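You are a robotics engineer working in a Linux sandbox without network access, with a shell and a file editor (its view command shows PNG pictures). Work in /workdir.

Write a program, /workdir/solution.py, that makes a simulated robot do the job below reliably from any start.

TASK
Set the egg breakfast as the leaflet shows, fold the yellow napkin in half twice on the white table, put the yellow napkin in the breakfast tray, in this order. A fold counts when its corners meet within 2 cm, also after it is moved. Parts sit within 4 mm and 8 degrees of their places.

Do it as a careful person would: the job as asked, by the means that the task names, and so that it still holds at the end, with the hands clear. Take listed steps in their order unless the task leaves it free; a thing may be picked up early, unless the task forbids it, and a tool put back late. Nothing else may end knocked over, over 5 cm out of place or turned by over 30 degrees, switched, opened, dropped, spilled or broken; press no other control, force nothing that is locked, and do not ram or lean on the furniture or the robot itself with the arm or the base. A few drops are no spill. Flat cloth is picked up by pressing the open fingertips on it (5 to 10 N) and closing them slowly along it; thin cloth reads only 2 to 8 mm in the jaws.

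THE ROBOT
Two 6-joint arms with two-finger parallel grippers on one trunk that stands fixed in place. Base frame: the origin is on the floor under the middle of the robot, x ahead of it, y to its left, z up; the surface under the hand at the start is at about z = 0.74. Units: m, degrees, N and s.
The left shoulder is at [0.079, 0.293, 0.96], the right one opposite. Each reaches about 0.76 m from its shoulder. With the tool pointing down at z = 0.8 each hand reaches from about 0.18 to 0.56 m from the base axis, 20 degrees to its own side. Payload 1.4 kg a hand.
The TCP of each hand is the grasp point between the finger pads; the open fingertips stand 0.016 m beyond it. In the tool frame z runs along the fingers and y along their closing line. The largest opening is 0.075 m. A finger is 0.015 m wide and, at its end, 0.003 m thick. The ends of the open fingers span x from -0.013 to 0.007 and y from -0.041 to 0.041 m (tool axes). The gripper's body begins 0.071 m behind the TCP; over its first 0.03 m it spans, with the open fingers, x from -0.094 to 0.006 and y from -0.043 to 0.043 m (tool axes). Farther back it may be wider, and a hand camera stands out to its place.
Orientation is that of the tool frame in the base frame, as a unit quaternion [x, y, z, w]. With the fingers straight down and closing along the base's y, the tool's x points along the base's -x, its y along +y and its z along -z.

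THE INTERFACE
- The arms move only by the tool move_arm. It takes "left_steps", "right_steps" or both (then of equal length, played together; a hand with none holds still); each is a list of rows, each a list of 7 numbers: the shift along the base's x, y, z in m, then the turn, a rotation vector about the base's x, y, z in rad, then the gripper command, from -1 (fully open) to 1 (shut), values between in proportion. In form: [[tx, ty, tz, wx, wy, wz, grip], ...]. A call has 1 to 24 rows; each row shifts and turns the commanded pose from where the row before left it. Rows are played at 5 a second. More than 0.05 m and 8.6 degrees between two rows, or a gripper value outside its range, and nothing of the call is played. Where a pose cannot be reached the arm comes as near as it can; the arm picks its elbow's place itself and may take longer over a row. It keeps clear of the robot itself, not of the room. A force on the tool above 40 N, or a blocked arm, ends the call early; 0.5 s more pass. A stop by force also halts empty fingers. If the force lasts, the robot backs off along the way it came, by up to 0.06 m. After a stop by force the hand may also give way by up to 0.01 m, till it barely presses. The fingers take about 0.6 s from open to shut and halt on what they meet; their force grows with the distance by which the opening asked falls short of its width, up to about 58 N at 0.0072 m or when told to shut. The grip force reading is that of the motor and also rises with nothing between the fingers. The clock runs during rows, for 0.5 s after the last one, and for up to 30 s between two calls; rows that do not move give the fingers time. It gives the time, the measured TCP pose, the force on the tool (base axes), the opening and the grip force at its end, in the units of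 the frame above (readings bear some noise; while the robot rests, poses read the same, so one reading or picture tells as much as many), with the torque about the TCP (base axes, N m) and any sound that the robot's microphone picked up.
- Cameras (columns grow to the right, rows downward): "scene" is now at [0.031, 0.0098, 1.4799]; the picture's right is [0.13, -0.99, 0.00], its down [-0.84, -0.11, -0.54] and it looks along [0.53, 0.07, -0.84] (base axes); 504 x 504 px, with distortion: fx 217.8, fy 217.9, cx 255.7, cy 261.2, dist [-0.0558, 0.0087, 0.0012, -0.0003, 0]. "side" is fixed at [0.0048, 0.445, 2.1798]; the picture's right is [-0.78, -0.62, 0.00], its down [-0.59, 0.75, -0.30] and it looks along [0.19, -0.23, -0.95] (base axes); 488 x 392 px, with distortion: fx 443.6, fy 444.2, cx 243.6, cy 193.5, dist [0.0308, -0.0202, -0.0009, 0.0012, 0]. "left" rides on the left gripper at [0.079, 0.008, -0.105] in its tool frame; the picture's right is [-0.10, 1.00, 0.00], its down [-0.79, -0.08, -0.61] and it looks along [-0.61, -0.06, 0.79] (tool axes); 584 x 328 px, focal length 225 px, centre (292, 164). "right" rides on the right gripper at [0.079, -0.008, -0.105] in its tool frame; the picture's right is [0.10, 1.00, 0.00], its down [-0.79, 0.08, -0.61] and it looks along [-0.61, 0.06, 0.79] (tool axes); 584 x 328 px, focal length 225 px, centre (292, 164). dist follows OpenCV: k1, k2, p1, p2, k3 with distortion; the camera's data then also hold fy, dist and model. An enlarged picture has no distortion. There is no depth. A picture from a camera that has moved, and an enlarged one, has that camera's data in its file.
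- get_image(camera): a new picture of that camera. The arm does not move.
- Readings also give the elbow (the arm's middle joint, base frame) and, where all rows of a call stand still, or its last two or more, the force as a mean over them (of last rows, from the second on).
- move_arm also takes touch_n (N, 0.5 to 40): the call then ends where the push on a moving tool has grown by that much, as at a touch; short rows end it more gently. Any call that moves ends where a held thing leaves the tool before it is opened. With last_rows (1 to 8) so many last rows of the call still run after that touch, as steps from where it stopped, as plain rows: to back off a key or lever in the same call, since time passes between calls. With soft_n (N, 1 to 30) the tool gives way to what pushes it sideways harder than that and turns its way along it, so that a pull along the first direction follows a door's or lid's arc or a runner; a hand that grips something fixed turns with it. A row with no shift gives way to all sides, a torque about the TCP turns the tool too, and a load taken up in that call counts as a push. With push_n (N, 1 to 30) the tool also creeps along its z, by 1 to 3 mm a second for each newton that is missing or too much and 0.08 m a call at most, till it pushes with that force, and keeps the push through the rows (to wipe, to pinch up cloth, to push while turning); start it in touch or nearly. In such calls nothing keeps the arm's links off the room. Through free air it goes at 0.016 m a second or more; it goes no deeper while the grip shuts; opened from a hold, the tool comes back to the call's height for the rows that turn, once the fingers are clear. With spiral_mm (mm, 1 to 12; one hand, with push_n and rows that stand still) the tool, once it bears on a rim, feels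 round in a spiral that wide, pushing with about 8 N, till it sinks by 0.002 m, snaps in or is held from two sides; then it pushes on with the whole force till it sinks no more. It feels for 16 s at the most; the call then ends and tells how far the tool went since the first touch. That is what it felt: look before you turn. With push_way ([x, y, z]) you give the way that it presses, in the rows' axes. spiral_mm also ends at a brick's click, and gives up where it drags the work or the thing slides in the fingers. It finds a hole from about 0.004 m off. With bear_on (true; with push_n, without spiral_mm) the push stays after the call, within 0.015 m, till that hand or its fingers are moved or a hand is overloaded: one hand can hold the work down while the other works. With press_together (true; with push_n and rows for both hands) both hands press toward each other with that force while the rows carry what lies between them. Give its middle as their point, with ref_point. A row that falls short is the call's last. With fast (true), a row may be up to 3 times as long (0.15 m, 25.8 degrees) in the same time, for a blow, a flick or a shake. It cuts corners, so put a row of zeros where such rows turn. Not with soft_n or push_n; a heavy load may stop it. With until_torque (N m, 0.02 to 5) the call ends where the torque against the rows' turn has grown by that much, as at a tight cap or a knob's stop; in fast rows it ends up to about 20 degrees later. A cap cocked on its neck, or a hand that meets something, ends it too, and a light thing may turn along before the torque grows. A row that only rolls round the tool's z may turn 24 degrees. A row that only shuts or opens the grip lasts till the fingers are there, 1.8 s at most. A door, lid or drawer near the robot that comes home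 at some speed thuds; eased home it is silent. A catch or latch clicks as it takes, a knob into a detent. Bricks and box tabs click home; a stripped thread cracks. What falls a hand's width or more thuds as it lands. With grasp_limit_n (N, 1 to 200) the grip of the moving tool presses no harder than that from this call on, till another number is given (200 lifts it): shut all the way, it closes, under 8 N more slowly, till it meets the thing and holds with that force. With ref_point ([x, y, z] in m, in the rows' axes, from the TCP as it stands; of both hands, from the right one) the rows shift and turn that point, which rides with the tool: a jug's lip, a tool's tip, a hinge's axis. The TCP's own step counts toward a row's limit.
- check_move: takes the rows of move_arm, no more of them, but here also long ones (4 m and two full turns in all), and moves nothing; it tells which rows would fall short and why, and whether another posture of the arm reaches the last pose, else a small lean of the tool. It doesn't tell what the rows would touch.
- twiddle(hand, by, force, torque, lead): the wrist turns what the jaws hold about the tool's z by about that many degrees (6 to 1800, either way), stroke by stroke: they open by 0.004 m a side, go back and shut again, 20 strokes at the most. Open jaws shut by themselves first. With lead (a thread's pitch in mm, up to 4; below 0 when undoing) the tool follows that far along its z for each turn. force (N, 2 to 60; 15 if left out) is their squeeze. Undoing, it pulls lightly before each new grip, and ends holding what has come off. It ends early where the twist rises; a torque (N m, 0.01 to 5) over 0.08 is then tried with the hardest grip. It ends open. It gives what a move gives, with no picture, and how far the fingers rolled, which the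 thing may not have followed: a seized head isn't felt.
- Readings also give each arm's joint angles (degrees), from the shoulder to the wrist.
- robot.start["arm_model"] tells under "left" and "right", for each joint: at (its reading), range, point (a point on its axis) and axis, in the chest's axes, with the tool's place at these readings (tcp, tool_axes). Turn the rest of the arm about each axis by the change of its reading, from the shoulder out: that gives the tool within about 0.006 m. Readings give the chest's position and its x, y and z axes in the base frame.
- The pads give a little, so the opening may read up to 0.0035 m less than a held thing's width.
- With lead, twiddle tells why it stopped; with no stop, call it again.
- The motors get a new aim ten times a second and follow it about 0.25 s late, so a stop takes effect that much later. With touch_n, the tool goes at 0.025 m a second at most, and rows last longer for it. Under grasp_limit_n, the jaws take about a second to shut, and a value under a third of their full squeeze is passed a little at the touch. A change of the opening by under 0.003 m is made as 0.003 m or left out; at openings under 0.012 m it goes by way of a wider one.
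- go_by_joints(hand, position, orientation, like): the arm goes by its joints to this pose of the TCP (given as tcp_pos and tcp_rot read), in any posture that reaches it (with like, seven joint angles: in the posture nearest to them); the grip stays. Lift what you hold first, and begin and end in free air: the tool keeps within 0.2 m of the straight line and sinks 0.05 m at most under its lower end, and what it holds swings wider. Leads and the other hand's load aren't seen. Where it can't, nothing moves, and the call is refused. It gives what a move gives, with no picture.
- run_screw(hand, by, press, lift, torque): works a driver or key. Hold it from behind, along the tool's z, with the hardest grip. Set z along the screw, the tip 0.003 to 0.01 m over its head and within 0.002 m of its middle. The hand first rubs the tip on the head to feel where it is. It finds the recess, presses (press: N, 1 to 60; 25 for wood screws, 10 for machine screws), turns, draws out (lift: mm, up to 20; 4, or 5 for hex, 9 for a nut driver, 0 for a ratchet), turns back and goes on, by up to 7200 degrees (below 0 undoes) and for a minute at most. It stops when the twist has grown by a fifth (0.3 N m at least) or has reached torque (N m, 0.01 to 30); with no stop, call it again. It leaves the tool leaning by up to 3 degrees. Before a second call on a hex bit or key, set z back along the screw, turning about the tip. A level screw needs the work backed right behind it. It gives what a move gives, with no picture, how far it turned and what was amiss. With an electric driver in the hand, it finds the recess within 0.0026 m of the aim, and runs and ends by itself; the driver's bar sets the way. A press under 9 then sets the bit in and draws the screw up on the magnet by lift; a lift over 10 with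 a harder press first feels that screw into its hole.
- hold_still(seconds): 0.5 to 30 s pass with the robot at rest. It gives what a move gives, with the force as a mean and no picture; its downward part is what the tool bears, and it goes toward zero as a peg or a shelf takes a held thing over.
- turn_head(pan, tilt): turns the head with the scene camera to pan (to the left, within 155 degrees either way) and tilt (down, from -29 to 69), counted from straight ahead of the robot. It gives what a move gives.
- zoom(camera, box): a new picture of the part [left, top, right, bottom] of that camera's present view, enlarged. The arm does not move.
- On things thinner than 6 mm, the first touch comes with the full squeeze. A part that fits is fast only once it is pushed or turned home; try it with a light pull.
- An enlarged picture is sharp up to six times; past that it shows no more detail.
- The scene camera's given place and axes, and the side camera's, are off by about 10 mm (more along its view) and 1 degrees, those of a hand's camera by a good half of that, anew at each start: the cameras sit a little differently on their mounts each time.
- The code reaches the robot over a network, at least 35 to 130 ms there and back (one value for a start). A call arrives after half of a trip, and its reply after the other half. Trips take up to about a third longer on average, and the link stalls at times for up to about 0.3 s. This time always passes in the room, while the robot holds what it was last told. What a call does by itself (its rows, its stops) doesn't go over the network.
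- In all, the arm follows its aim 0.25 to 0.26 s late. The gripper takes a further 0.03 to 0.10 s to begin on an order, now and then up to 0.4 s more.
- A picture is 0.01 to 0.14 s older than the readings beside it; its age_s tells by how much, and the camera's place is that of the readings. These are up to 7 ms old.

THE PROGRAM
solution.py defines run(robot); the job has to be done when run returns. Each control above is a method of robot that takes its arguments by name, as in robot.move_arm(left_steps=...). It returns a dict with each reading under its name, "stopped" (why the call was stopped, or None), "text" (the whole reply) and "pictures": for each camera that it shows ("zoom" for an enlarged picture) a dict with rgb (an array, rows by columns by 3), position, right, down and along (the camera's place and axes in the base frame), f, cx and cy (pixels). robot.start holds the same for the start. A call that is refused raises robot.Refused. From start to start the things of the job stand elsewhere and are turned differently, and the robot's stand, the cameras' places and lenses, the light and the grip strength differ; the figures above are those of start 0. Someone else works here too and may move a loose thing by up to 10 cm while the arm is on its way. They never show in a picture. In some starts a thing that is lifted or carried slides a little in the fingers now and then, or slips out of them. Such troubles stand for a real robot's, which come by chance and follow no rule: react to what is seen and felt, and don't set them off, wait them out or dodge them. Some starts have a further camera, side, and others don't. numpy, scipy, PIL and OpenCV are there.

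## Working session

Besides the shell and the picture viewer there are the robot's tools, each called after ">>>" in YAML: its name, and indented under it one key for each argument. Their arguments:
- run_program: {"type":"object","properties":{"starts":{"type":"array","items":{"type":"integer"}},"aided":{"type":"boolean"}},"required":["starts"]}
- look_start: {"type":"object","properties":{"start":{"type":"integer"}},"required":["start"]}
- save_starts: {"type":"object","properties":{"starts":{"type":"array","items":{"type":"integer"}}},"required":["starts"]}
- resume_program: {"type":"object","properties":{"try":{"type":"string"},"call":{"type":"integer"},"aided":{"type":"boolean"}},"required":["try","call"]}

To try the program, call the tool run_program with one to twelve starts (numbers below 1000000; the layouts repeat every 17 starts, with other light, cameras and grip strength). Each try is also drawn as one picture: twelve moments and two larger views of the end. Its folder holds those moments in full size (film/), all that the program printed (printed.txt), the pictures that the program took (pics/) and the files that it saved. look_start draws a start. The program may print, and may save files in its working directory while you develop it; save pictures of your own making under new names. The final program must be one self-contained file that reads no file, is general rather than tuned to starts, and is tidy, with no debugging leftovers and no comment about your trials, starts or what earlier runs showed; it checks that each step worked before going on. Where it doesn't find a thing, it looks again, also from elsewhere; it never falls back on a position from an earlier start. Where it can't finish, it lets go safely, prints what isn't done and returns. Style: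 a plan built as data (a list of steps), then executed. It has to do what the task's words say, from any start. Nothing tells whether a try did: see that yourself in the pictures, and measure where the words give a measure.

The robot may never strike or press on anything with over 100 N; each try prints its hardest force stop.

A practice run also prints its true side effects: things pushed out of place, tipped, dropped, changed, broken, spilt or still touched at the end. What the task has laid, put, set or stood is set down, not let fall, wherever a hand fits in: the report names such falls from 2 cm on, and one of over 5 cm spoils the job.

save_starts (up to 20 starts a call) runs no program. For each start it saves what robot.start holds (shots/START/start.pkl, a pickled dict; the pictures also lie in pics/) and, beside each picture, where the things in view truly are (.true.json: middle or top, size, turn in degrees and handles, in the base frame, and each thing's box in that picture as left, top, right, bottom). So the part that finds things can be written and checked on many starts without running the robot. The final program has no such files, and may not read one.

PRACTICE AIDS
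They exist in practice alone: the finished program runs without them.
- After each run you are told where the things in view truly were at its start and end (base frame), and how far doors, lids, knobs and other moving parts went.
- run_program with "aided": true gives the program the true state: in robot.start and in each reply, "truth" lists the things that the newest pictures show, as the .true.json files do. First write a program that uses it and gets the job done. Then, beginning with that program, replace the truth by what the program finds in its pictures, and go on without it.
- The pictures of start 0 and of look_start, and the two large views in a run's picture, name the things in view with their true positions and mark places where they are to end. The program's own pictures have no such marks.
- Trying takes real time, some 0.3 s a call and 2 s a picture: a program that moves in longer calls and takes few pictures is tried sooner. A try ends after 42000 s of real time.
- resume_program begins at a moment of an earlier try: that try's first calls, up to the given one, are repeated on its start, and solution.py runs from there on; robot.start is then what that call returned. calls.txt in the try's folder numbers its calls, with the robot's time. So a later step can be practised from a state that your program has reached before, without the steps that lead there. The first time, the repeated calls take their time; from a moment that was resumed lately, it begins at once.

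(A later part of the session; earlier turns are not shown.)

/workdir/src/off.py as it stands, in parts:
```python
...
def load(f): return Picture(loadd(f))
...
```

```bash
cd /workdir && cat src/p4_robot.py src/p7_cell.py src/x_parts.py src/e22.py src/dev.py
```

```text
# ---------------------------------------------------------------- the robot

OPEN = 75 * MM
TIP = 16 * MM * Z


class Arm:
    """One arm's kinematics and readings, and the aim that its soft joints need to reach a pose."""
    UPPER, FORE, WRIST, HAND = 0.264, np.array([0.245, 0, 0.06]), 0.074, np.array([0.044, 0, 0.1664])
    FLANGE = np.array([[0, 0, 1.0], [0, 1, 0], [-1, 0, 0]])
    LOW, HIGH = np.radians([[-140, -85, 24, -86, -86, -115], [140, 114, 165, 86, 86, 115]])
    FRICTION = np.radians([0.3, 0.85, 0.6, 0.5, 0.35, 0.4])
    STIFFNESS = np.array([80, 80, 80, 10, 10, 10])
    SHELL = MM * np.array([[-44, 0, -125, 38], [86, -8, -114, 17], [60, -8, -110, 8], [35, -8, -105, 8]] +
                          [[x, y, -91, 20] for x in (-12, -44, -76) for y in (-36, 0, 36)])
    FINGER = MM * np.array([[5, 1.5, 14, 2], [-3, 1.5, 14, 2], [4, 3, 3, 3.5], [-12, 3, 4, 3.5], [2, 4, -10, 5],
                            [-12, 4, -10, 5], [-26, 4, -10, 5], [-1, 8, -26, 8], [-22, 8, -26, 8], [-42, 7, -27, 7],
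                            [-5, 12, -48, 12], [-32, 12, -48, 12], [-62, 11, -49, 11], [-80, 11, -62, 11]])
    BACKLASH = np.radians([0.18, 0, 0, 0.05, 0.07, 0.1])

    def __init__(self, side, start):
        self.side, self.sign = side, 1 if side == 'left' else -1
        self.base = np.array(start['chest position']) + [0.06, 0.3 * self.sign, 0]
        self.errors = np.zeros(15)
        self.read(start)
        self.aim, self.goal, self.way, self.opening = self.forward(self.q), self.q, np.zeros(6), OPEN
        self.push, self.load = np.zeros(3), None
        self.lag = np.c_[np.zeros(6), self.FRICTION]
        self.doubt = np.array([np.diag([f, f / 4]) ** 2 for f in self.FRICTION])
        self.mount = inv(self.aim) @ Picture.placed(start['pictures'][side])

    def read(self, reply):
        turn = Rotation.from_quat(reply[self.side + '_tcp_rot']).as_matrix()
        self.q = self.inverse(pose(reply[self.side + '_tcp_pos'], turn))
        self.gap = reply[self.side + '_finger_gap']
        self.force = np.array(reply[self.side + '_wrist_force'])

    def links(self, q):
        """The places of the elbow, of the wrist's two joints and of its motor, and the tool's pose."""
        plane = rot(q[0] * Z)
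        elbow = self.base + plane @ (0.02 * X + self.UPPER * rot(q[1] * Y) @ Z)
        knuckle = elbow + plane @ rot((q[1] + q[2] - np.pi / 2) * Y) @ self.FORE
        hand = plane @ rot((q[1] + q[2] + q[3] - np.pi / 2) * Y)
        wrist = knuckle + self.WRIST * hand[:, 0]
        R = hand @ rot(q[4] * Z) @ rot(q[5] * X) @ self.FLANGE
        return elbow, knuckle, wrist, wrist + 0.065 * hand[:, 2], pose(wrist + R @ self.HAND, R)

    def forward(self, q):
        return self.links(q)[-1]

    def spheres(self, T, opening):
        """Centres and radii of spheres that make up the arm with its tool at T, the fingers last."""
        elbow, knuckle, wrist, motor, _ = self.links(self.inverse(T))
        shares = np.linspace(0, 1, 7)[:, None]
        crook = elbow + 0.3 * rot(0.5 * unit(np.cross(knuckle - elbow, elbow - self.base))) @ (knuckle - elbow)
        links = np.vstack([self.base + shares * (elbow - self.base), crook + shares * (knuckle - crook), wrist, motor])
        radii = np.array([60, 45, 40, 40, 40, 48, 55, 52, 46, 40, 40, 40, 42, 44, 42, 44]) * MM
        hand = np.vstack([self.SHELL * [1, -self.sign, 1, 1]] +
                         [(self.FINGER + [0, opening / 2, 0, 0]) * [1, side, 1, 1] for side in (-1, 1)])
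        return np.vstack([links, apply(T, hand[:, :3])]), np.r_[radii, hand[:, 3]]

    def guard(self, T):
        """How far the arm stays from the room that the robot keeps free round its deck, mast and shoulder."""
        centres, radii = self.spheres(T, OPEN)
        radii[[13, 17]] += 10 * MM
        radii[-2 * len(self.FINGER):] += 12 * MM
        centres, radii = centres[9:], radii[9:]
        deck = outside(centres, [-1, -0.427, 0.788], [0.16, 0.427, 0.848])
        mast = np.hypot(centres[:, 0] + 0.038, centres[:, 1]) - 0.02
        shoulder = np.linalg.norm(np.maximum(centres - self.base, [-1, -1, 0]), axis=1) - 0.056
        return float((np.min([deck, mast, shoulder], axis=0) - radii).min())

    def inverse(self, T):
        """The joint angles for a pose; beyond the arm's reach the elbow is under its limit."""
        wrist = apply(T, -self.HAND) - self.base
        swing = heading(wrist)
        M = rot(-swing * Z) @ T[:3, :3] @ self.FLANGE.T
        pitch = np.arctan2(-M[2, 0], M[0, 0])
        out = np.hypot(wrist[0], wrist[1]) - 0.02 - self.WRIST * np.cos(pitch)
        up = wrist[2] + self.WRIST * np.sin(pitch)
        fore = norm(self.FORE)
        cosine = (out ** 2 + up ** 2 - self.UPPER ** 2 - fore ** 2) / (2 * self.UPPER * fore)
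        bend = np.arccos(max(cosine, -1)) if cosine < 1 else -np.sqrt(2 * cosine - 2)
        shoulder = np.arctan2(out, up) - np.arctan2(fore * np.sin(bend), self.UPPER + fore * np.cos(bend))
        elbow = bend + np.arctan2(self.FORE[2], self.FORE[0])
        return np.array([swing, shoulder, elbow, wrap(pitch + np.pi / 2 - shoulder - elbow),
                         np.arcsin(np.clip(M[1, 0], -1, 1)), np.arctan2(-M[1, 2], M[1, 1])])

    def slip(self, q, errors):
        """How far the links stand from the motors' angles: by a fixed offset and by their weight."""
        upper, fore, hand = np.sin(q[1]), np.sin(q[1] + q[2] - 0.24), np.sin(q[1] + q[2] + q[3])
        return errors[:6] + np.r_[0, errors[6:9] * [upper + 0.6 * fore, fore + 0.4 * hand, hand], 0, 0]

    def true(self, q, errors):
        """Where the tool truly is at these motor angles, given the errors of the joints and the base."""
        return nudge(errors[9:], self.base) @ self.forward(q + self.slip(q, errors) - self.way * self.BACKLASH)

    @property
    def pose(self):
        return self.true(self.q, self.errors)

    @property
    def target(self):
        """The true pose that the tool was last sent to."""
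        return self.true(self.goal, self.errors)

    def joints(self, T):
        """The motor angles that bring the tool truly to a pose."""
        q = self.inverse(inv(nudge(self.errors[9:], self.base)) @ T)
        return q - self.slip(q - self.errors[:6], self.errors) + self.way * self.BACKLASH

    def margin(self, T):
        """How far the joints stay from their limits at a pose; below zero it is out of reach."""
        q = self.joints(T)
        return float(np.minimum(q - self.LOW, self.HIGH - q).min())

    def slack(self, T):
        """How much farther out than a pose the arm could reach."""
        q = self.joints(T)
        fore, offset = norm(self.FORE), np.arctan2(self.FORE[2], self.FORE[0])
        most, now = (np.sqrt(self.UPPER ** 2 + fore ** 2 + 2 * self.UPPER * fore * np.cos(elbow - offset))
                     for elbow in (self.LOW[2], q[2]))
        return most - now

    def line(self, T, speed=0.12, start=None):
        """Poses, one for each row, that ease along the straight line to T."""
        start = self.target if start is None else start
        step = motion(T @ inv(start), start[:3, 3])
        return [blend(start, T, s) for s in eased(max(norm(step[:3]), 0.25 * norm(step[3:])), speed)]

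    def sweep(self, T, speed=0.18, rise=0.0, start=None):
        """Poses that ease to T by an even turn of all joints, with the shoulder raised on the way."""
        start = self.target if start is None else start
        a, b = self.inverse(start), self.inverse(T)
        length = max(norm(T[:3, 3] - start[:3, 3]), np.abs((b - a) * [0.45, 0.4, 0.35, 0.25, 0.25, 0.25]).max())
        return [self.forward(a + s * (b - a) - rise * (1 - (2 * s - 1) ** 4) * np.eye(6)[1])
                for s in eased(length + 0.6 * rise, speed)]

    def aim_at(self, T, push=None):
        """The pose to command: each joint is aimed past its goal by as much as it trails."""
        push = self.push if push is None else push
        step = self.joints(T) - self.goal
        self.way = np.where(np.abs(step) > 0.04 * DEG, np.sign(step), self.way)
        self.goal = np.where(np.abs(step) > 0.04 * DEG, self.joints(T), self.goal)
        return self.forward(self.goal + self.lag[:, 0] + self.way * self.lag[:, 1] + self.give(self.goal, push))

    def give(self, q, push):
        """How far the joints give way when the fingertips exert a push."""
        if not push.any():
            return np.zeros(6)
        tips = np.array([apply(self.forward(q + step), TIP) for step in 1e-5 * np.eye(7, 6)])
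        return (tips[:6] - tips[6]) / 1e-5 @ push / self.STIFFNESS

    def learn(self, before):
        """Updates the joints' lags after a free move from the angles `before`."""
        trailing = self.inverse(self.aim) - self.q
        travel = norm(self.q - before)
        for j, way in enumerate(self.way):
            self.doubt[j] += np.diag([0.3, 0.15]) ** 2 * self.FRICTION[j] ** 2 * (0.05 + min(travel, 1))
            h = np.array([1, way])
            noise = 0.06 * DEG if way else self.FRICTION[j]
            gain = self.doubt[j] @ h / (h @ self.doubt[j] @ h + noise ** 2)
            self.lag[j] += gain * (trailing[j] - h @ self.lag[j])
            self.doubt[j] -= np.outer(gain, h @ self.doubt[j])
        self.lag[:, 1] = np.clip(self.lag[:, 1], 0.3 * self.FRICTION, 2.5 * self.FRICTION)

    def lose_track(self):
        """Guesses the command after the robot has changed it by itself."""
        self.goal = self.q
        self.aim = self.forward(self.q + self.way * self.lag[:, 1])
        self.lag[:, 0] = 0
        self.doubt[:, 0, 0] += (2 * self.FRICTION) ** 2


def eased(length, speed):
    """The shares of a way that are done after each row, with a soft start and end."""
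    n = max(1, int(np.ceil(5 * length / speed + min(2.0, length / (3 * MM)) - 1)))
    rates = np.minimum(np.minimum(np.arange(n) + 1, n - np.arange(n)), 2.5)
    return np.cumsum(rates) / rates.sum()


def grip_command(opening):
    return float(np.clip(1 - 2 * opening / OPEN, -1, 1))


class Body:
    """Both arms and the cameras."""

    def __init__(self, robot):
        self.robot = robot
        self.left, self.right = self.arms = [Arm(side, robot.start) for side in ('left', 'right')]
        self.lenses = dict(robot.start['pictures'])

    def call(self, control, **arguments):
        reply = getattr(self.robot, control)(**arguments)
        for arm in self.arms:
            arm.read(reply)
        return reply

    def play(self, aims, openings=None, **options):
        """Commands the aims, a list of poses for each arm, row by row.  Returns the last reply."""
        rows = {arm: [] for arm in aims}
        for k in range(max(map(len, aims.values()))):
            steps = {}
            for arm, path in aims.items():
                aim = path[min(k, len(path) - 1)]
                steps[arm], arm.aim = motion(aim @ inv(arm.aim), arm.aim[:3, 3]), aim
                if openings and arm in openings:
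                    arm.opening = openings[arm][min(k, len(openings[arm]) - 1)]
            parts = 1 + int(max(max(norm(s[:3]) / 0.049, norm(s[3:]) / (8.4 * DEG)) for s in steps.values()))
            for arm, step in steps.items():
                rows[arm] += [[*(step / parts).tolist(), grip_command(arm.opening)]] * parts
        count = len(next(iter(rows.values())))
        size = int(np.ceil(count / np.ceil(count / 24)))
        for k in range(0, count, size):
            reply = self.call('move_arm', **{arm.side + '_steps': r[k:k + size] for arm, r in rows.items()}, **options)
            short = "robot's body" in reply['text']
            if reply['stopped'] or short:
                break
        if reply['stopped'] or short:
            for arm in aims:
                arm.lose_track()
        if short:
            raise Trouble('an arm came too near the robot itself')
        return reply

    def move(self, paths, openings=None, rest=0, free=True, pushes=None, **options):
        """Takes the tools along true poses, with a push for each row if given.

        Only a move through free air teaches the joints' lags.
        """
        before = {arm: arm.q for arm in paths}
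        for arm, path in paths.items():
            if arm.margin(path[-1]) < -1.5 * DEG:
                raise Trouble(f'the {arm.side} arm cannot reach there')
        aims = {arm: [arm.aim_at(T, None if pushes is None else pushes[min(k, len(pushes) - 1)])
                      for k, T in enumerate(path + path[-1:] * rest)] for arm, path in paths.items()}
        reply = self.play(aims, openings, **options)
        if reply['stopped'] and free:
            raise Trouble('a move was stopped: ' + str(reply['stopped']))
        for arm in paths:
            if free:
                arm.learn(before[arm])
        return reply

    def settle(self, targets, within=0.6 * MM, tries=4):
        """Corrects the tools until they rest at their targets."""
        for _ in range(tries):
            off = {arm: T for arm, T in targets.items() if norm(arm.pose[:3, 3] - T[:3, 3]) > within}
            if not off:
                break
            for arm in off:
                arm.goal = arm.q
            self.move({arm: [T] for arm, T in off.items()}, rest=1)

    def adjust(self, arm, T, speed=0.05, **options):
        """Takes a tool from where it has come to rest to a pose nearby."""
        arm.goal = arm.q
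        return self.move({arm: arm.line(T, speed)}, rest=1, **options)

    def grip(self, arm, opening, rows=1, **options):
        """Changes the opening evenly over so many rows."""
        openings = np.linspace(min(arm.opening, OPEN), opening, rows + 1)[1:]
        return self.play({arm: [arm.aim] * rows}, {arm: openings}, **options)

    def picture(self, camera, box=None):
        """The camera's whole picture, or an enlarged part of it."""
        if box is None:
            return Picture(self.robot.get_image(camera=camera)['pictures'][camera])
        return Picture(self.robot.zoom(camera=camera, box=[int(round(v)) for v in box])['pictures']['zoom'])

    def turn_head(self, pan, tilt):
        self.call('turn_head', pan=pan, tilt=tilt)
        self.lenses['scene'] = self.robot.get_image(camera='scene')['pictures']['scene']

# ---------------------------------------------------------------- the work cell

SAFE = TABLE + 0.14


class Thing:
    """A shape at a pose."""

    def __init__(self, shape, T):
        self.shape, self.pose = shape, T

    @property
    def middle(self):
        return apply(self.pose, self.shape.middle)

    @property
    def surface(self):
        return apply(self.pose, self.shape.surface)

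    def distance(self, points):
        return self.shape.distance(apply(inv(self.pose), points))


class Cell:
    """The robot together with what it knows of itself and of the tray."""

    def __init__(self, robot):
        self.body = Body(robot)
        self.belief = Belief(self.body)
        self.backdrop, self.white = Thing(Backdrop(), None), None
        self.things = [self.backdrop]
        self.near, self.left = 0.0, 1.0

    def clearance(self, arm, T, opening, without=(), touching=False, loaded=True):
        """How far an arm with its tool at T stays from the table, the tray and the things.

        With `loaded`, what the hand holds counts too.  With `touching`, the fingers may touch the table and the tray's floor.
        """
        centres, radii = arm.spheres(T, opening)
        if arm.load and loaded:
            points = apply(T, arm.load.surface[::2])
            centres, radii = np.vstack([points, centres]), np.r_[np.zeros(len(points)), radii]
        wall, floor = TRAY.distances(apply(inv(self.belief.tray), centres))
        floor = np.minimum(floor, outside(centres, [self.near, -2, 0], [2, self.left, TABLE]))
        if touching:
            floor[-2 * len(arm.FINGER):] = 1
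        gaps = [wall, floor] + [thing.distance(centres) for thing in self.things
                                if thing.pose is not None and thing not in without]
        return float((np.min(gaps, axis=0) - radii).min())

    def apart(self, poses, opening=OPEN):
        """How far the arms stay from each other; one with no pose given stays where it is."""
        (a, ra), (b, rb) = (arm.spheres(poses[arm] if arm in poses else arm.target, opening) for arm in self.body.arms)
        return float((np.linalg.norm(a[:, None] - b, axis=2) - ra[:, None] - rb).min())

    def travel(self, targets, openings=None, speed=0.18):
        """Swings tools to their targets, as high as it takes to pass all else."""
        paths = {}
        for arm, T in targets.items():
            if arm.margin(T) < 0:
                raise Trouble(f'the {arm.side} arm cannot reach there')

            def room(P):
                return min(self.clearance(arm, P, OPEN), arm.guard(P), self.apart({arm: P}))

            wanted = min(30 * MM, room(arm.target) - MM, room(T) - MM)
            options = [arm.sweep(T, speed, rise * DEG) for rise in (0, 6, 13, 22, 35)]
            paths[arm] = max(options, key=lambda path: min(wanted, *map(room, path)))
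        return self.body.move(paths, openings and {arm: [opening] for arm, opening in openings.items()}, rest=1)

    def park(self, *arms):
        """Swings arms to the sides, out of the scene camera's view of the table."""
        rests = {arm: np.radians([72 * arm.sign, 14, 82, 80, 0, 0]) for arm in arms}
        away = {arm: arm.forward(q) for arm, q in rests.items() if np.abs(arm.q - q).max() > 10 * DEG}
        if away:
            self.travel(away, speed=0.22)

    def find_tray(self):
        """Finds the tray anywhere on the table, with the head turned if need be."""
        belief = self.belief
        for pan in (None, 0, -25, 25):
            if pan is not None:
                self.body.turn_head(pan, 57)
            whole = belief.look(None, box(0.22, 0.72, -0.6, 0.45))
            self.white, guess = whole.white(), tray_guess(whole)
            if guess is None:
                continue
            picture = self.tray_picture(guess)
            guess = Fit(TRAY, [picture], guess, spread(10 * MM, np.array([0.5, 0.5, 4]) * DEG), 12 * MM).pose
            both = [Fit(TRAY, [picture], guess @ pose(rotation=rot(turn * Z)), spread(2 * MM, DEG), 3 * MM)
                    for turn in (0, np.pi)]
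            belief.put_tray(max(both, key=lambda fit: fit.support).pose, 20 * MM)
            if belief.see_tray(None, [picture], 8 * MM):
                self.backdrop.pose = pose(belief.tray[:3, 3] + (TRAY.HALF[1] + 5 * MM) * X)
                return
        raise Trouble('the breakfast tray is not to be seen')

    def tray_picture(self, T):
        return self.belief.look(None, apply(T, box(-0.145, 0.145, -0.2, 0.2, 0, 0.02)))

    def tray_view(self, arm, turn, tilt, lean, distance):
        """A reachable pose, clear of the table, from which the hand's camera has the tray in view."""
        centre = self.belief.tray[:3, 3]
        outward = unit((centre - arm.base) * [1, 1, 0])
        R = pointing(heading(outward) + turn * DEG, tilt * DEG, lean * DEG)
        position = centre - R @ (arm.mount[:3, 3] + distance * unit([-0.35, 0, 1]))
        position[2] = max(position[2], SAFE)
        for back in np.arange(0, 0.4, 0.02):
            T = pose(position - back * outward, R)
            if arm.margin(T) > 4 * DEG:
                return T
        return None

    def calibrate(self, arm, views):
        body, belief, good = self.body, self.belief, 0
        for view in views:
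            T = self.tray_view(arm, *view)
            if T is None:
                continue
            self.travel({arm: T})
            picture = belief.look(arm)
            belief.see_fingers(arm, picture)
            fit = belief.see_tray(arm, [picture], 40 * MM if good == 0 else 15 * MM)
            good += fit is not None
        return good
def ring(k,z=6,rim=6,hidden=7,snug=True): return Seat(pose([TRAY.RINGS[k][0],TRAY.RING_Y,z*MM]),rim*MM,hidden*MM,snug)
def job(egg=11):
    return [(Part('egg cup',CUP,30),ring(0)),(Part('egg cup',CUP,30),ring(3)),(Part('salt shaker',SALT,30),ring(1)),(Part('pepper shaker',PEPPER,30),ring(2)),
      (Part('brown boiled egg',BROWN_EGG,egg),ring(0,32,4,19,False)),(Part('white boiled egg',WHITE_EGG,egg),ring(3,32,4,19,False)),(Part('wooden egg spoon',SPOON,25),Seat(pose([.0005,.0788,.016]),5*MM))]
def nearest_truth(robot,part):
    return min(robot.truth[part.name],key=lambda t:norm(np.array(t['centre'])-part.middle))
def tilt_of(T): return np.arccos(np.clip(T[2,2],-1,1))/DEG
def versus(robot,c,part):
    """estimate and truth in the tray frame"""
    if part.pose is None: return 'none'
    t=nearest_truth(robot,part); tr=apply(inv(true_pose(robot.truth['breakfast tray'][0])),t['centre']); es=apply(inv(c.belief.tray),part.middle)
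    return f"err{mm(es-tr).tolist()} tilt {tilt_of(part.pose):.0f}/{t['tilt']}"
def in_seat(robot,part,seat):
    goal=apply(true_pose(robot.truth['breakfast tray'][0])@seat.pose,part.shape.middle); t=min(robot.truth[part.name],key=lambda t:norm(np.array(t['centre'])-goal))
    return mm((np.array(t['centre'])-goal)@true_pose(robot.truth['breakfast tray'][0])[:3,:3]).tolist(),t['tilt'],round(wrap((t['yaw']-robot.truth['breakfast tray'][0]['yaw'])*DEG)/DEG)
def spy(robot,c,S):
    robot.data=[]; look=c.belief.look; R=c.body.right; S.fits=[]; S.label=''
    def keep(*k):
        p=look(*k); robot.data.append(dict(call=len(robot.log)-1,label=S.label,camera=p.pose,tool=R.pose,gap=R.gap,tray=c.belief.tray,parts=[(q.name,q.pose,q.seat is not None) for q in S.parts],truth=dict(robot.truth),hand=bool(k) and k[0] is not None,load0=R.load and R.load.pose,
          arms={a.side:(a.pose,a.gap) for a in c.body.arms},side=k[0].side if k and k[0] is not None else 'scene')); return p
    c.belief.look=keep; g=globals(); seek0=g['seek']
    def seek1(*a,**k): f=seek0(*a,**k); S.fits.append(f); return f
    g['seek']=seek1; see=c.belief.see_tray
    def see1(*a): S.trayfit=see(*a); return S.trayfit
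    c.belief.see_tray=see1
    def wrap_(name):
        f=getattr(S,name)
        def h(part,*a,**k):
            S.fits=[]; S.trayfit=None; S.label=name+' '+part.name; n=len(robot.data)
            try: return f(part,*a,**k)
            finally:
                if len(robot.data)>n: robot.data[-1].update(result=part.pose,load=R.load and R.load.pose,part=part.name,fit=S.fits[-1].pose if S.fits else None)
                more=''
                if name=='sight' and part.pose is not None and R.load:
                    sh,tu=part.shape.miss(part.pose,c.belief.tray@a[0].pose); more=f'off{mm(-sh).tolist()} {norm(tu)/DEG:.1f}d held{mm(apply(R.load.pose,part.shape.waist)).tolist()} F{R.force.tolist()} true{in_seat(robot,part,a[0])[0]}'
                if name=='follow' and part.pose is not None: more=f'tool{mm(apply(inv(R.pose),apply(part.pose,part.shape.waist))).tolist()}'
                robot.say(' ',name,[round(x.support,2) for x in S.fits],'T%.2f'%S.trayfit.support if S.trayfit else '',versus(robot,c,part),more)
        setattr(S,name,h)
    for n in ('inspect','follow','sight','check'): wrap_(n)
    def note(name):
        f=getattr(S,name)
        def h(part,*a,**k):
            try: r=f(part,*a,**k)
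            except Trouble as e:
                if name in ('pick','place','give_up'): robot.say('TROUBLE',name,e)
                raise
            if name=='pick': robot.say('picked gap',mm(R.gap),'tilt',round(tilt_of(R.pose@pose(rotation=rot(np.pi*X)))),'q',(R.q/DEG).round().astype(int).tolist(),'place q',(R.joints(r[1])/DEG).round().astype(int).tolist(),'via' if r[0] is not a[0] else '')
            else: robot.say(' done',name)
            return r
        setattr(S,name,h)
    for n in ('pick','place','wedge','lower','give_up'): note(n)
def true_part(t,shape): return held_at(np.array(t['centre']),rot(t['yaw']*DEG*Z)@rot(t['tilt']*DEG*Y),shape.middle)
def helped_survey(robot,c,S):
    survey0=S.survey
    def survey():
        S.label='survey'; survey0(); bad=[]
        for p in S.parts:
            e=None if p.pose is None else norm(np.array(nearest_truth(robot,p)['centre'])-p.middle)
            if not p.seat and (e is None or e>.02):
                t=max(robot.truth[p.name],key=lambda t:min([norm(np.array(t['centre'])-q.middle) for q in S.parts if q is not p and q.pose is not None and q.shape is p.shape]+[1])); bad.append((p.name,e and round(e*1e3)))
                p.pose=true_part(t,p.shape); p.doubt=None
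        robot.say('survey',[(round(p.score,2),int(1e3*norm(np.array(nearest_truth(robot,p)['centre'])-p.middle)),int(tilt_of(p.pose)),'S'*bool(p.seat)) for p in S.parts],'WRONG' if bad else '',bad or '')
    S.survey=survey
VIEWS=[(0,10,0,.42),(35,10,-15,.38),(-30,25,10,.34)]
@recorded
def run(robot):
    c=Cell(robot); L,R=c.body.arms; J=job(11 if layout(robot)%2 else 16); S=Setter(c,[p for p,s in J]); spy(robot,c,S); helped_survey(robot,c,S); b=c.belief
    c.park(L,R); c.find_tray(); T=true_pose(robot.truth['breakfast tray'][0]); robot.say('tray',mm(motion(b.tray@inv(T),T[:3,3])))
    x,y=b.tray[:2,3]; b.look(None,box(x+.2,x+.3,y-.27,y+.27,TABLE,TABLE+.26))
    S.survey()
    robot.say('calib',c.calibrate(R,VIEWS),'tray',mm(motion(b.tray@inv(T),T[:3,3])))
    S.survey()
    for part,seat in J:
        for attempt in range(3):
            if time.time()-robot.t0>33*60: return
            robot.say('==',part.name)
            try:
                if part.pose is None: S.survey()
                S.place(part,*S.pick(part,seat))
            except Trouble as e:
                try: S.give_up(part)
                except Trouble: S.let_go(); part.pose=part.seat=None
            robot.say('RESULT',part.name,S.sits(part,seat),*in_seat(robot,part,seat),'tray',robot.truth['breakfast tray'][0]['centre'][:2])
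            if S.sits(part,seat) or (part.seat is seat and attempt>0): break
    S.survey()

# ---- development only
import pickle, time, traceback, base64, zlib
np.set_printoptions(precision=2,suppress=True,linewidth=220,legacy='1.25')
def strip(r):
    return {a:(b if a!='pictures' else {c:{x:y for x,y in d.items() if x!='rgb'} for c,d in b.items()}) for a,b in r.items() if a!='text'}
class Recorder:
    def __init__(s,robot):
        s.robot=robot; s.start=robot.start; s.Refused=robot.Refused; s.log=[('start',{},strip(robot.start))]; s.truth={}; s.lines=[]; s.t=0; s.t0=time.time(); s.note(robot.start)
    def note(s,r):
        s.t=r.get('t',s.t)
        if 'truth' in r:
            s.seen=r['truth']
            for n in {t['name'] for t in r['truth']}: s.truth[n]=[t for t in r['truth'] if t['name']==n]
    def __getattr__(s,name):
        def call(**k):
            r=getattr(s.robot,name)(**k); s.log.append((name,k,dict(strip(r),text=r.get('text','')[:3000]))); s.note(r)
            odd=[l for l in r.get('text','').split('\n') if l.strip() and not l.startswith(('t:','left_','right_','chest','head','truth','picture','zoom','scene','stops so far')) and 'joints allow' not in l]
            if odd and name not in ('zoom','get_image'): s.say('!!',name,' | '.join(odd)[:160])
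            return r
        return call
    def say(s,*a): s.lines.append(f'[{len(s.log)-1} t={s.t:.0f} r={time.time()-s.t0:.0f}] '+' '.join(map(str,a)))
def recorded(fn):
    def run(robot):
        rec=Recorder(robot)
        try: fn(rec)
        except Exception: print(traceback.format_exc()[-1500:])
        finally: pickle.dump(rec.log,open('log.pkl','wb')); pickle.dump(rec.__dict__.get('data'),open('data.pkl','wb')); open('log.txt','w').write('\n'.join(rec.lines)+'\n')
    return run
def mm(v): return np.round(np.asarray(v)*1000,1)
def true_pose(t): return pose([t['centre'][0],t['centre'][1],TABLE],rot(t['yaw']*DEG*Z))
SIG={0: [0.46, -0.02], 1: [0.444, -0.028], 2: [0.522, -0.155], 3: [0.502, -0.083], 4: [0.393, -0.063], 5: [0.479, -0.115], 6: [0.467, -0.162], 7: [0.455, -0.119], 8: [0.491, -0.028], 9: [0.526, -0.123], 10: [0.525, -0.217], 11: [0.406, -0.057], 12: [0.461, -0.113], 13: [0.41, -0.108], 14: [0.477, -0.071], 15: [0.404, -0.137], 16: [0.495, -0.242]}
def layout(robot):
    c=np.array(robot.truth['breakfast tray'][0]['centre'][:2]); return min(SIG,key=lambda i:norm(c-SIG[i]))
```

```bash
cd /workdir && cat tmp/lp.sh; cat tmp/pz.py; cat tmp/pv.py; grep -n "left the tool\|leaves\|held thing" runs/025_start*/log.txt | cut -c1-220
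```

```text
#!/bin/bash
# lp.sh RUN start from to
awk -v a=$3 -v b=$4 '{n=substr($1,2)+0} n>=a&&n<=b' runs/$1_start$2/log.txt | sed 's/^\[\([0-9]*\) t=\([0-9]*\) r=[0-9]*\]/\1 \2/; s/, /,/g; s/  */ /g' | grep -v "^[0-9]* [0-9]* survey" | cut -c1-${W:-190}
# zoomed crops round the part: pz.py RUN cols size start:call...
import sys; sys.path.insert(0,'/workdir/src'); sys.path.insert(0,'/workdir/tmp')
from pv import *
RUNS={}
def get(run,s):
    if (run,s) not in RUNS: RUNS[run,s]=Run(f'runs/{run}_start{s}')
    return RUNS[run,s]
def crop(p,shape,T,size,label='',more=(),margin=1.25):
    u=p.project(apply(T,shape.surface)); c=(u.min(0)+u.max(0))/2; h=(u.max(0)-u.min(0)).max()/2*margin; k=size/2/h
    M=np.array([[k,0,size/2-k*c[0]],[0,k,size/2-k*c[1]]]); im=cv2.warpAffine(p.rgb,M,(size,size),flags=cv2.INTER_CUBIC)
    im=(255*(im/255.)**.75).astype(np.uint8)
    for sh,U,col in [(shape,T,(255,0,0))]+list(more):
        P=apply(U,np.vstack([e for e,_ in sh.edges(apply(inv(U),p.eye),p.f)])[:,:3]); v=p.project(P); v=v[p.shows(v)]
        for x,y in (v*k+M[:,2]+.5).astype(int): cv2.rectangle(im,(x,y),(x+1,y+1),col,-1)
    im=im[::-1,::-1].copy(); cv2.putText(im,label,(3,14),0,.5,(0,255,0),1); return im
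if __name__=='__main__':
    ims=[]
    for a in sys.argv[4:]:
        s,c=a.split(':'); r=get(sys.argv[1],s); e=r.by[min(r.by,key=lambda k:abs(k-int(c)))]; p=r.pic(e)
        ims.append(crop(p,SH[e['part']],e['fit'] if e.get('fit') is not None and 'sight' not in e['label'] else e['result'],int(sys.argv[3]),f"{s}:{e['call']} {e['label'][:10]}"))
    grid(ims,int(sys.argv[2]))
# view in-hand pictures of a parts run: pv.py RUNDIR cols scale call...
import sys; sys.path.insert(0,'/workdir/src')
from off import *
SH={'egg cup':CUP,'salt shaker':SALT,'pepper shaker':PEPPER,'brown boiled egg':BROWN_EGG,'white boiled egg':WHITE_EGG,'wooden egg spoon':SPOON}
class Run:
    def __init__(s,d):
        s.R=Replay(d); s.data=pickle.load(open(d+'/data.pkl','rb')); s.by={e['call']:e for e in s.data}
    def pic(s,e):
        p=Picture(next(iter(s.R.reply(e['call'])['pictures'].values()))); p.pose=e['camera']; return p
if __name__=='__main__':
    r=Run(sys.argv[1]); ims=[]
    for c in map(int,sys.argv[4:]):
        e=r.by[min(r.by,key=lambda k:abs(k-c))]; p=r.pic(e); im=p.rgb.copy()
        if e.get('result') is not None: im=dots(p,SH[e['part']],e['result'],1,(255,0,0),im)
        cv2.putText(im,f"{e['call']} {e['label'][:12]}",(3,14),0,.5,(0,255,0),1); ims.append(im)
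    grid(ims,int(sys.argv[2]),scale=float(sys.argv[3]))
runs/025_start72/log.txt:48:[84 t=230 r=952] !! move_arm stopped in row 4 (right hand): the held thing left the tool; the commanded pose is now the measured one
runs/025_start77/log.txt:180:[308 t=510 r=2154] !! move_arm stopped in row 14 (right hand): the held thing left the tool; the commanded pose is now the measured one
runs/025_start77/log.txt:181:[308 t=510 r=2154] TROUBLE give_up a move was stopped: stopped in row 14 (right hand): the held thing left the tool; the commanded pose is now the measured one
runs/025_start78/log.txt:179:[302 t=474 r=2005] !! move_arm stopped in row 8 (right hand): the held thing left the tool; the commanded pose is now the measured one
runs/025_start78/log.txt:180:[302 t=474 r=2005] TROUBLE place a move was stopped: stopped in row 8 (right hand): the held thing left the tool; the commanded pose is now the measured one
runs/025_start79/log.txt:11:[28 t=81 r=373] !! move_arm stopped in row 7 (right hand): the held thing left the tool; the commanded pose is now the measured one
runs/025_start79/log.txt:12:[28 t=81 r=373] TROUBLE place a move was stopped: stopped in row 7 (right hand): the held thing left the tool; the commanded pose is now the measured one
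runs/025_start84/log.txt:101:[184 t=317 r=1275] !! move_arm stopped in row 13 (right hand): the held thing left the tool; the commanded pose is now the measured one
runs/025_start84/log.txt:102:[184 t=317 r=1275] TROUBLE place a move was stopped: stopped in row 13 (right hand): the held thing left the tool; the commanded pose is now the measured one
```

```bash
cd /workdir && cat src/off.py; ls runs/025_start68 runs/025_start68/pics | head -30; cat tmp/fakep.py
```

```text
# offline helpers
import glob, json, pickle, sys, time
exec(''.join(open(f).read() for f in sorted(glob.glob('/workdir/src/p[0-9]*.py'))))
np.set_printoptions(precision=2,suppress=True,linewidth=220,legacy='1.25')
def loadd(f):
    d=json.load(open(f.replace('.png','.json'))); d['rgb']=cv2.imread(f)[...,::-1].copy(); return d
def load(f): return Picture(loadd(f))
def draw(p,P,col=(255,0,255),k=1,im=None):
    im=cv2.resize(p.rgb,None,fx=k,fy=k,interpolation=cv2.INTER_CUBIC) if im is None else im
    P=P[p.depth(P)>0.01]
    for u in (p.project(P)+.5)*k-.5:
        if 0<=u[0]<im.shape[1]-2 and 0<=u[1]<im.shape[0]-2: x,y=int(u[0]+.5),int(u[1]+.5); im[y:y+2,x:x+2]=col
    return im
def overlay(p,shape,T,col=(255,0,255),k=1,im=None):
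    return draw(p,apply(T,np.vstack([e for e,_ in shape.edges(apply(inv(T),p.eye),p.f)])[:,:3]),col,k,im)
def grid(ims,cols,f='tmp/m.png',scale=1):
    h=max(i.shape[0] for i in ims); w=max(i.shape[1] for i in ims); rows=-(-len(ims)//cols)
    M=np.zeros((rows*h,cols*w,3),np.uint8)
    for k,i in enumerate(ims): M[k//cols*h:k//cols*h+i.shape[0],k%cols*w:k%cols*w+i.shape[1]]=i
    cv2.imwrite(f,cv2.resize(M,None,fx=scale,fy=scale,interpolation=cv2.INTER_AREA)[...,::-1])
class Replay:
    """Plays back a run's replies."""
    class Refused(Exception): pass
    class End(BaseException): pass
    def __init__(s,d,strict=False):
        s.d=d; s.log=pickle.load(open(d+'/log.pkl','rb')); s.k=0; s.strict=strict
        files=sorted(glob.glob(d+'/pics/*.png')); nums=sorted({int(f.split('/')[-1].split('_')[0]) for f in files})
        ks=[k for k,l in enumerate(s.log) if l[2].get('pictures')]
        s.num=dict(zip(ks,nums)) if len(ks)==len(nums) else dict(zip(ks[::-1],nums[::-1])); s.start=s.reply(0)
    def reply(s,k):
        r=dict(s.log[k][2]); r['pictures']={c:dict(v,rgb=cv2.imread(f'{s.d}/pics/{s.num[k]:03d}_{c}.png')[...,::-1].copy()) for c,v in r.get('pictures',{}).items()}
        return r
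    def __getattr__(s,name):
        def call(**k):
            s.k+=1
            if s.k>=len(s.log) or s.log[s.k][0]!=name: raise Replay.End(f'replay ends at {s.k}: {name}')
            return s.reply(s.k)
        return call
def mkpic(o):
    c=o['cam']; p=Picture(dict(rgb=o['rgb'],position=c[:3,3],right=c[:3,0],down=c[:3,1],along=c[:3,2],f=o['f'],cx=o['c'][0]+.5,cy=o['c'][1]+.5)); p.blocked=o['blocked']; return p
def dots(p,shape,T,k,col=(0,255,255),im=None):
    im=cv2.resize(p.rgb,None,fx=k,fy=k,interpolation=cv2.INTER_CUBIC) if im is None else im
    P=apply(T,np.vstack([e for e,_ in shape.edges(apply(inv(T),p.eye),p.f)])[:,:3]); u=p.project(P); u=u[p.shows(u)&(p.depth(P)>.01)]
    for x,y in ((u+.5)*k-.5+.5).astype(int): im[y,x]=col
    return im
def measure(p,T,edges,det,width=1.5):
    """measured offsets along normals, for shape fitting"""
    P=apply(T,edges[:,:3]); u=p.project(P); seen=p.shows(u)&(p.depth(P)>.02)
    E=Edges(p,T,edges,det,int(2.5*width+2))
    if not E.count: return None
    off=np.zeros(E.count)
    for _ in range(4):
        w=E.strength*np.exp(-.5*((E.offsets-off[:,None])/width)**2); tot=w.sum(1); off=w@E.offsets/(tot+1e-12)
    return seen,E.pixels+off[:,None]*E.normal,E.normal,E.share*tot/(tot+1)/(1+(off/width)**2)
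def shapefit(views,model,th,sd,widths=(3,2,1.5,1.2,1.2),psd=(.02,.05)):
    """views: list of [pictures, T]; model(th,eye,ref)->list of (edges,detector) with a fixed count for given ref"""
    th=np.array(th,float); th0=th.copy(); sd=np.array(sd,float); n=len(th)
    for width in widths:
        N=np.diag(1/sd**2); g=(th0-th)/sd**2; keep=[]; ss=sw=0
        for v in views:
            pics,T=v[:2]; Js=[];rs=[];ws=[]; piv=T[:3,3]
            for p in pics:
                eye=apply(inv(T),p.eye); base=model(th,eye,th); pert=[model(th+1e-2*e,eye,th) for e in np.eye(n)]
                for k,(ed,det) in enumerate(base):
                    if len(ed)==0: continue
                    m=measure(p,T,ed,det,width)
                    if m is None: continue
                    seen,u,nn,w=m; f=lambda P:((p.project(P[seen])-u)*nn).sum(1); P=apply(T,ed[:,:3]); r=f(P)
                    J=[(f(apply(nudge(1e-5*e,piv),P))-r)/1e-5 for e in np.eye(6)]+[(f(apply(T,q[k][0][:,:3]))-r)/1e-2 for q in pert]
                    Js.append(np.array(J).T); rs.append(r); ws.append(w)
            if not Js: continue
            J=np.vstack(Js); r=np.concatenate(rs); w=np.concatenate(ws)/.5**2; ss+=(w*r*r).sum(); sw+=w.sum()
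            A=J.T@(J*w[:,None]); b=-J.T@(w*r); A[:6,:6]+=np.linalg.inv(v[2] if len(v)>2 else spread(*psd))
            Ai=np.linalg.inv(A[:6,:6]); N+=A[6:,6:]-A[6:,:6]@Ai@A[:6,6:]; g+=b[6:]-A[6:,:6]@Ai@b[:6]; keep.append((v,Ai,A[:6,6:],b[:6]))
        d=np.linalg.solve(N,g); th+=d
        for v,Ai,B,b in keep: v[1]=nudge(Ai@(b-B@d),v[1][:3,3])@v[1]
    print('rms px',round(np.sqrt(ss/sw),3),'\n th',th,'\n sd',np.sqrt(np.diag(np.linalg.inv(N))))
    return th
runs/025_start68:
calls.txt
data.pkl
film
film.png
log.pkl
log.txt
pics
printed.txt
solution.py

runs/025_start68/pics:
000_left.json
000_left.png
000_right.json
000_right.png
000_scene.json
000_scene.png
000_side.json
000_side.png
004_zoom.json
004_zoom.png
005_zoom.json
005_zoom.png
006_zoom.json
006_zoom.png
007_zoom.json
007_zoom.png
008_zoom.json
008_zoom.png
# dry run of the parts code: ideal kinematics, blank pictures, fits return their prior
import sys,os
exec(open('src/off.py').read()); exec(open('src/dev.py').read()); exec(open('src/x_parts.py').read()); exec(open(sys.argv[1]).read())
class Fake:
    class Refused(Exception): pass
    def __init__(s,i):
        s.start=pickle.load(open(f'shots/{i}/start.pkl','rb')); tr=json.load(open(f'shots/{i}/pics/000_scene.true.json')); s.start['truth']=tr if isinstance(tr,list) else tr['things']
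        s.T={a:pose(s.start[a+'_tcp_pos'],Rotation.from_quat(s.start[a+'_tcp_rot']).as_matrix()) for a in ('left','right')}; s.t=0; s.gap={'left':.075,'right':.075}
        s.mount={a:inv(s.T[a])@Picture.placed(s.start['pictures'][a]) for a in s.T}
    def move_arm(s,left_steps=(),right_steps=(),**k):
        r=dict(stopped=None,text='')
        for a,rows in (('left',left_steps),('right',right_steps)):
            assert len(rows)<=24
            for w in rows:
                assert norm(w[:3])<=.05 and norm(w[3:6])<=8.6*DEG
                s.T[a]=nudge(np.array(w[:6]),s.T[a][:3,3])@s.T[a]; g=(1-w[6])/2*.075; s.gap[a]=max(g,WIDTH[0])
            r.update({a+'_tcp_pos':s.T[a][:3,3],a+'_tcp_rot':Rotation.from_matrix(s.T[a][:3,:3]).as_quat(),a+'_finger_gap':s.gap[a],a+'_wrist_force':[0,0,0],a+'_gripper_force':0})
        s.t+=.2*max(len(left_steps),len(right_steps))+.5; r['t']=s.t
        return r
    def get_image(s,camera):
        d=dict(s.start['pictures'][camera])
        if camera in s.T: C=s.T[camera]@s.mount[camera]; d.update(position=C[:3,3],right=C[:3,0],down=C[:3,1],along=C[:3,2])
        return dict(pictures={camera:d})
    def zoom(s,camera,box):
        d=s.get_image(camera)['pictures'][camera]; k=d['rgb'].shape[1]/(box[2]-box[0]); d.update(f=d['f']*k,cx=(d['cx']-box[0])*k,cy=(d['cy']-box[1])*k); return dict(pictures={'zoom':d})
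WIDTH=[0]
Fit0=Fit
class Fit(Fit0):
    def __init__(s,shape,pictures,T,cov,within,pivot=None,x=np.zeros(6)):
        Fit0.__init__(s,shape,pictures,T,cov,within,pivot,x); s.x=np.zeros(6); s.pose=T; s.support=.8*(T[2,2]>.9 or shape is TRAY or isinstance(shape,(Fingers,Sunk)) or 1>0)+.1*T[2,2]; s.count=100; s.strain=0; s.covariance=np.linalg.inv(np.linalg.inv(cov)+np.linalg.inv(spread(.001,.01)))
def find_tray(s):
    s.belief.put_tray(true_pose(s.body.robot.truth['breakfast tray'][0])); s.backdrop.pose=pose(s.belief.tray[:3,3]+.177*X); s.white=np.zeros(3)
Cell.find_tray=find_tray
Setter.search=lambda s,p:None
op=Setter.opening
def opening(s,part): WIDTH[0]=part.shape.width-.001; return op(s,part)
Setter.opening=opening
Arm.give=lambda s,q,p:np.zeros(6)
Arm.learn=lambda s,b:None
Arm.FRICTION=Arm.FRICTION*1e-3; Arm.BACKLASH=Arm.BACKLASH*0
for i in map(int,sys.argv[2:]):
    f=Fake(i); os.chdir('tmp'); run(f); os.chdir('..'); print(i,open('tmp/log.txt').read()[-int(os.environ.get('N',300)):])
```

```bash
cd /workdir && tmp/lp.sh 025 72 74 92; echo; tmp/lp.sh 025 79 18 40; echo; tmp/lp.sh 025 84 170 190; echo; tmp/lp.sh 025 78 290 304; python3 - <<'P'
import pickle
for s,ks in ((72,range(80,87)),(79,range(25,31)),(84,range(181,186)),(78,range(299,304))):
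    L=pickle.load(open(f'runs/025_start{s}/log.pkl','rb'))
    for k in ks:
        n,a,r=L[k]
        print(s,k,n,len(a.get('right_steps',[])),r.get('right_finger_gap'),r.get('right_gripper_force'),r.get('right_tcp_pos'),r.get('stopped'), [ (t['name'][:5],t['centre'],t['tilt']) for t in r.get('truth',[]) if t['name'] in ('salt shaker','egg cup','brown boiled egg')][:0], r.get('sound'))
P
```

```text
75 219 sight [0.41] T0.55 err[-5.0,0.4,2.1] tilt 5/5 off[-1.4,-0.9,10.5] 5.1d held[5.0,-0.6,-4.3] F[1.7,-0.9,3.1] true[6.5,-3.6,8.2]
77 221 sight [0.56] T0.73 err[-3.2,-4.0,-0.2] tilt 4/5 off[-3.3,-0.6,9.1] 4.0d held[8.4,-1.3,-7.9] F[1.3,-1.7,2.1] true[4.4,-0.6,9.2]
79 222 sight [0.42,0.46] T0.68 err[-2.5,-5.3,-0.1] tilt 6/8 off[0.1,-1.1,9.3] 6.3d held[9.8,-1.8,-9.3] F[1.2,-0.2,-0.2] true[4.3,3.4,9.2]
81 224 sight [0.36] T0.61 err[-1.6,-6.8,1.1] tilt 13/9 off[4.2,-1.6,11.9] 13.3d held[9.7,-1.9,-12.8] F[-0.7,-1.5,-0.1] true[4.2,6.4,10.2]
82 229 done wedge
83 229 sight [0.37] T0.62 err[-1.9,-2.6,0.6] tilt 2/13 off[7.3,-0.9,10.8] 1.9d held[9.7,-2.5,-13.3] F[-2.6,-1.7,5.8] true[3.1,9.3,10.2]
84 230 !! move_arm stopped in row 4 (right hand): the held thing left the tool; the commanded pose is now the measured one
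85 230 sight [0.19,0.32] T0.67 err[1.7,-0.1,2.8] tilt 3/14 off[1.1,-1.5,7.1] 3.0d held[29.4,-3.0,-13.9] F[-0.4,-0.5,-1.3] true[-0.6,0.2,4.2]
87 232 sight [0.28] T0.55 err[3.4,1.0,3.6] tilt 5/14 off[3.0,-2.3,7.9] 5.4d held[33.6,-2.4,-13.1] F[0.7,0.8,0.3] true[-0.6,0.2,4.2]
89 234 sight [0.31] T0.48 err[-1.0,-0.2,3.3] tilt 8/14 off[2.6,2.5,7.8] 7.7d held[38.9,-2.4,-12.9] F[0.9,0.6,0.5] true[-0.6,0.2,4.2]
91 235 sight [0.33] T0.54 err[1.6,-2.1,4.0] tilt 5/14 off[-0.3,-0.4,8.3] 4.7d held[36.0,-2.6,-13.6] F[-0.2,0.1,-3.0] true[-0.6,0.2,4.2]

20 70 inspect [0.85] err[-5.1,8.5,4.9] tilt 1/0 
22 74 follow [0.83] err[-7.1,8.9,6.7] tilt 1/0 tool[-1.2,1.2,14.6]
24 75 follow [0.82] err[-7.8,9.0,6.8] tilt 1/0 tool[-0.5,2.4,9.0]
26 76 follow [0.8] err[-7.2,9.2,7.1] tilt 1/0 tool[1.3,1.2,8.6]
27 79 picked gap 45.2 tilt 27 q [5,19,134,0,2,-4] place q [34,66,53,33,3,-3] 
28 81 !! move_arm stopped in row 7 (right hand): the held thing left the tool; the commanded pose is now the measured one
28 81 TROUBLE place a move was stopped: stopped in row 7 (right hand): the held thing left the tool; the commanded pose is now the measured one
30 85 done give_up
30 85 RESULT egg cup False [295.9,-141.5,-1.8] 0 -98 tray [0.406,-0.057]
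30 85 == egg cup
36 113 inspect [0.83] err[-6.1,7.1,4.9] tilt 1/0 
38 116 follow [0.83] err[-7.5,8.9,6.9] tilt 1/0 tool[-2.1,6.0,16.5]
40 118 follow [0.79] err[-6.6,9.4,6.8] tilt 1/0 tool[-7.3,1.2,7.0]

176 304 inspect [0.81,0.22,0.21,0.23] err[-0.3,-5.3,-0.0] tilt 0/0 
178 308 follow [0.89] err[-1.3,-6.0,1.2] tilt 0/0 tool[-0.4,0.8,16.8]
180 309 follow [0.88] err[-1.7,-6.1,1.1] tilt 1/0 tool[5.2,1.1,10.9]
182 310 follow [0.89] err[-1.4,-6.1,1.1] tilt 1/0 tool[3.0,-0.3,10.0]
183 313 picked gap 41.2 tilt 29 q [20,19,136,-6,0,-3] place q [15,60,55,34,-2,1] 
184 317 !! move_arm stopped in row 13 (right hand): the held thing left the tool; the commanded pose is now the measured one
184 317 TROUBLE place a move was stopped: stopped in row 13 (right hand): the held thing left the tool; the commanded pose is now the measured one
186 321 done give_up
186 321 RESULT brown boiled egg False [-9.1,-114.6,-31.1] 57 46 tray [0.484,-0.242]
186 321 == brown boiled egg
189 325 TROUBLE pick there is no way to grip the brown boiled egg
189 325 done give_up
189 325 RESULT brown boiled egg False [-9.1,-114.6,-31.1] 57 46 tray [0.484,-0.242]
189 325 == white boiled egg

291 459 check [0.73] T0.66 err[0.4,0.0,-0.1] tilt 10/12 
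291 459 done place
291 459 RESULT white boiled egg False [-0.8,-1.3,-0.0] 12 111 tray [0.521,-0.218]
291 459 == white boiled egg
294 463 follow [0.69] err[0.1,-1.1,-0.7] tilt 10/12 tool[13.8,-1.1,61.8]
296 466 follow [0.81] err[0.5,0.4,-1.0] tilt 10/12 tool[3.4,0.1,18.4]
298 467 follow [0.83] err[0.2,1.0,-1.1] tilt 10/12 tool[-3.4,-0.2,9.9]
300 468 follow [0.79] err[0.3,0.8,-0.9] tilt 10/12 tool[1.2,-1.1,9.1]
301 471 picked gap 41.1 tilt 38 q [-4,51,77,10,9,0] place q [-2,59,57,31,2,4] 
302 474 !! move_arm stopped in row 8 (right hand): the held thing left the tool; the commanded pose is now the measured one
302 474 TROUBLE place a move was stopped: stopped in row 8 (right hand): the held thing left the tool; the commanded pose is now the measured one
304 478 done give_up
304 478 RESULT white boiled egg False [-0.8,-2.3,-0.0] 10 111 tray [0.521,-0.218]
72 80 move_arm 3 0.0426 26.6 [0.542, -0.1539, 0.7946] None [] None
72 81 zoom 0 None None None None [] None
72 82 move_arm 17 0.0423 29.1 [0.5535, -0.1487, 0.7913] None [] None
72 83 zoom 0 None None None None [] None
72 84 move_arm 5 0.013 0.1 [0.5571, -0.1463, 0.8057] stopped in row 4 (right hand): the held thing left the tool; the commanded pose is now the measured one [] None
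72 85 zoom 0 None None None None [] None
72 86 move_arm 5 0.0 0.0 [0.5565, -0.1529, 0.8122] None [] None
79 25 move_arm 2 0.0609 0.0 [0.4021, -0.2633, 0.7875] None [] None
79 26 zoom 0 None None None None [] None
79 27 move_arm 2 0.0452 31.3 [0.4019, -0.2642, 0.7877] None [] None
79 28 move_arm 14 0.0044 0.0 [0.4221, -0.2461, 0.82] stopped in row 7 (right hand): the held thing left the tool; the commanded pose is now the measured one [] None
79 29 move_arm 4 0.0153 0.0 [0.4211, -0.2473, 0.8199] None [] None
79 30 move_arm 9 0.0153 0.1 [0.4098, -0.2512, 0.8826] None [] None
84 181 move_arm 2 0.0577 0.0 [0.3908, -0.1821, 0.7861] None [] None
84 182 zoom 0 None None None None [] None
84 183 move_arm 2 0.0412 13.6 [0.3906, -0.1818, 0.7857] None [] None
84 184 move_arm 13 0.0264 0.1 [0.5028, -0.1647, 0.8567] stopped in row 13 (right hand): the held thing left the tool; the commanded pose is now the measured one [] None
84 185 move_arm 4 0.0374 0.1 [0.5004, -0.1633, 0.8565] None [] None
78 299 move_arm 2 0.0574 0.1 [0.6444, -0.3095, 0.8186] None [] None
78 300 zoom 0 None None None None [] None
78 301 move_arm 2 0.0411 15.0 [0.645, -0.3114, 0.8189] None [] None
78 302 move_arm 16 0.0117 0.0 [0.6472, -0.3075, 0.8703] stopped in row 8 (right hand): the held thing left the tool; the commanded pose is now the measured one [] None
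78 303 move_arm 4 0.0224 0.0 [0.6472, -0.3084, 0.8712] None [] None
```

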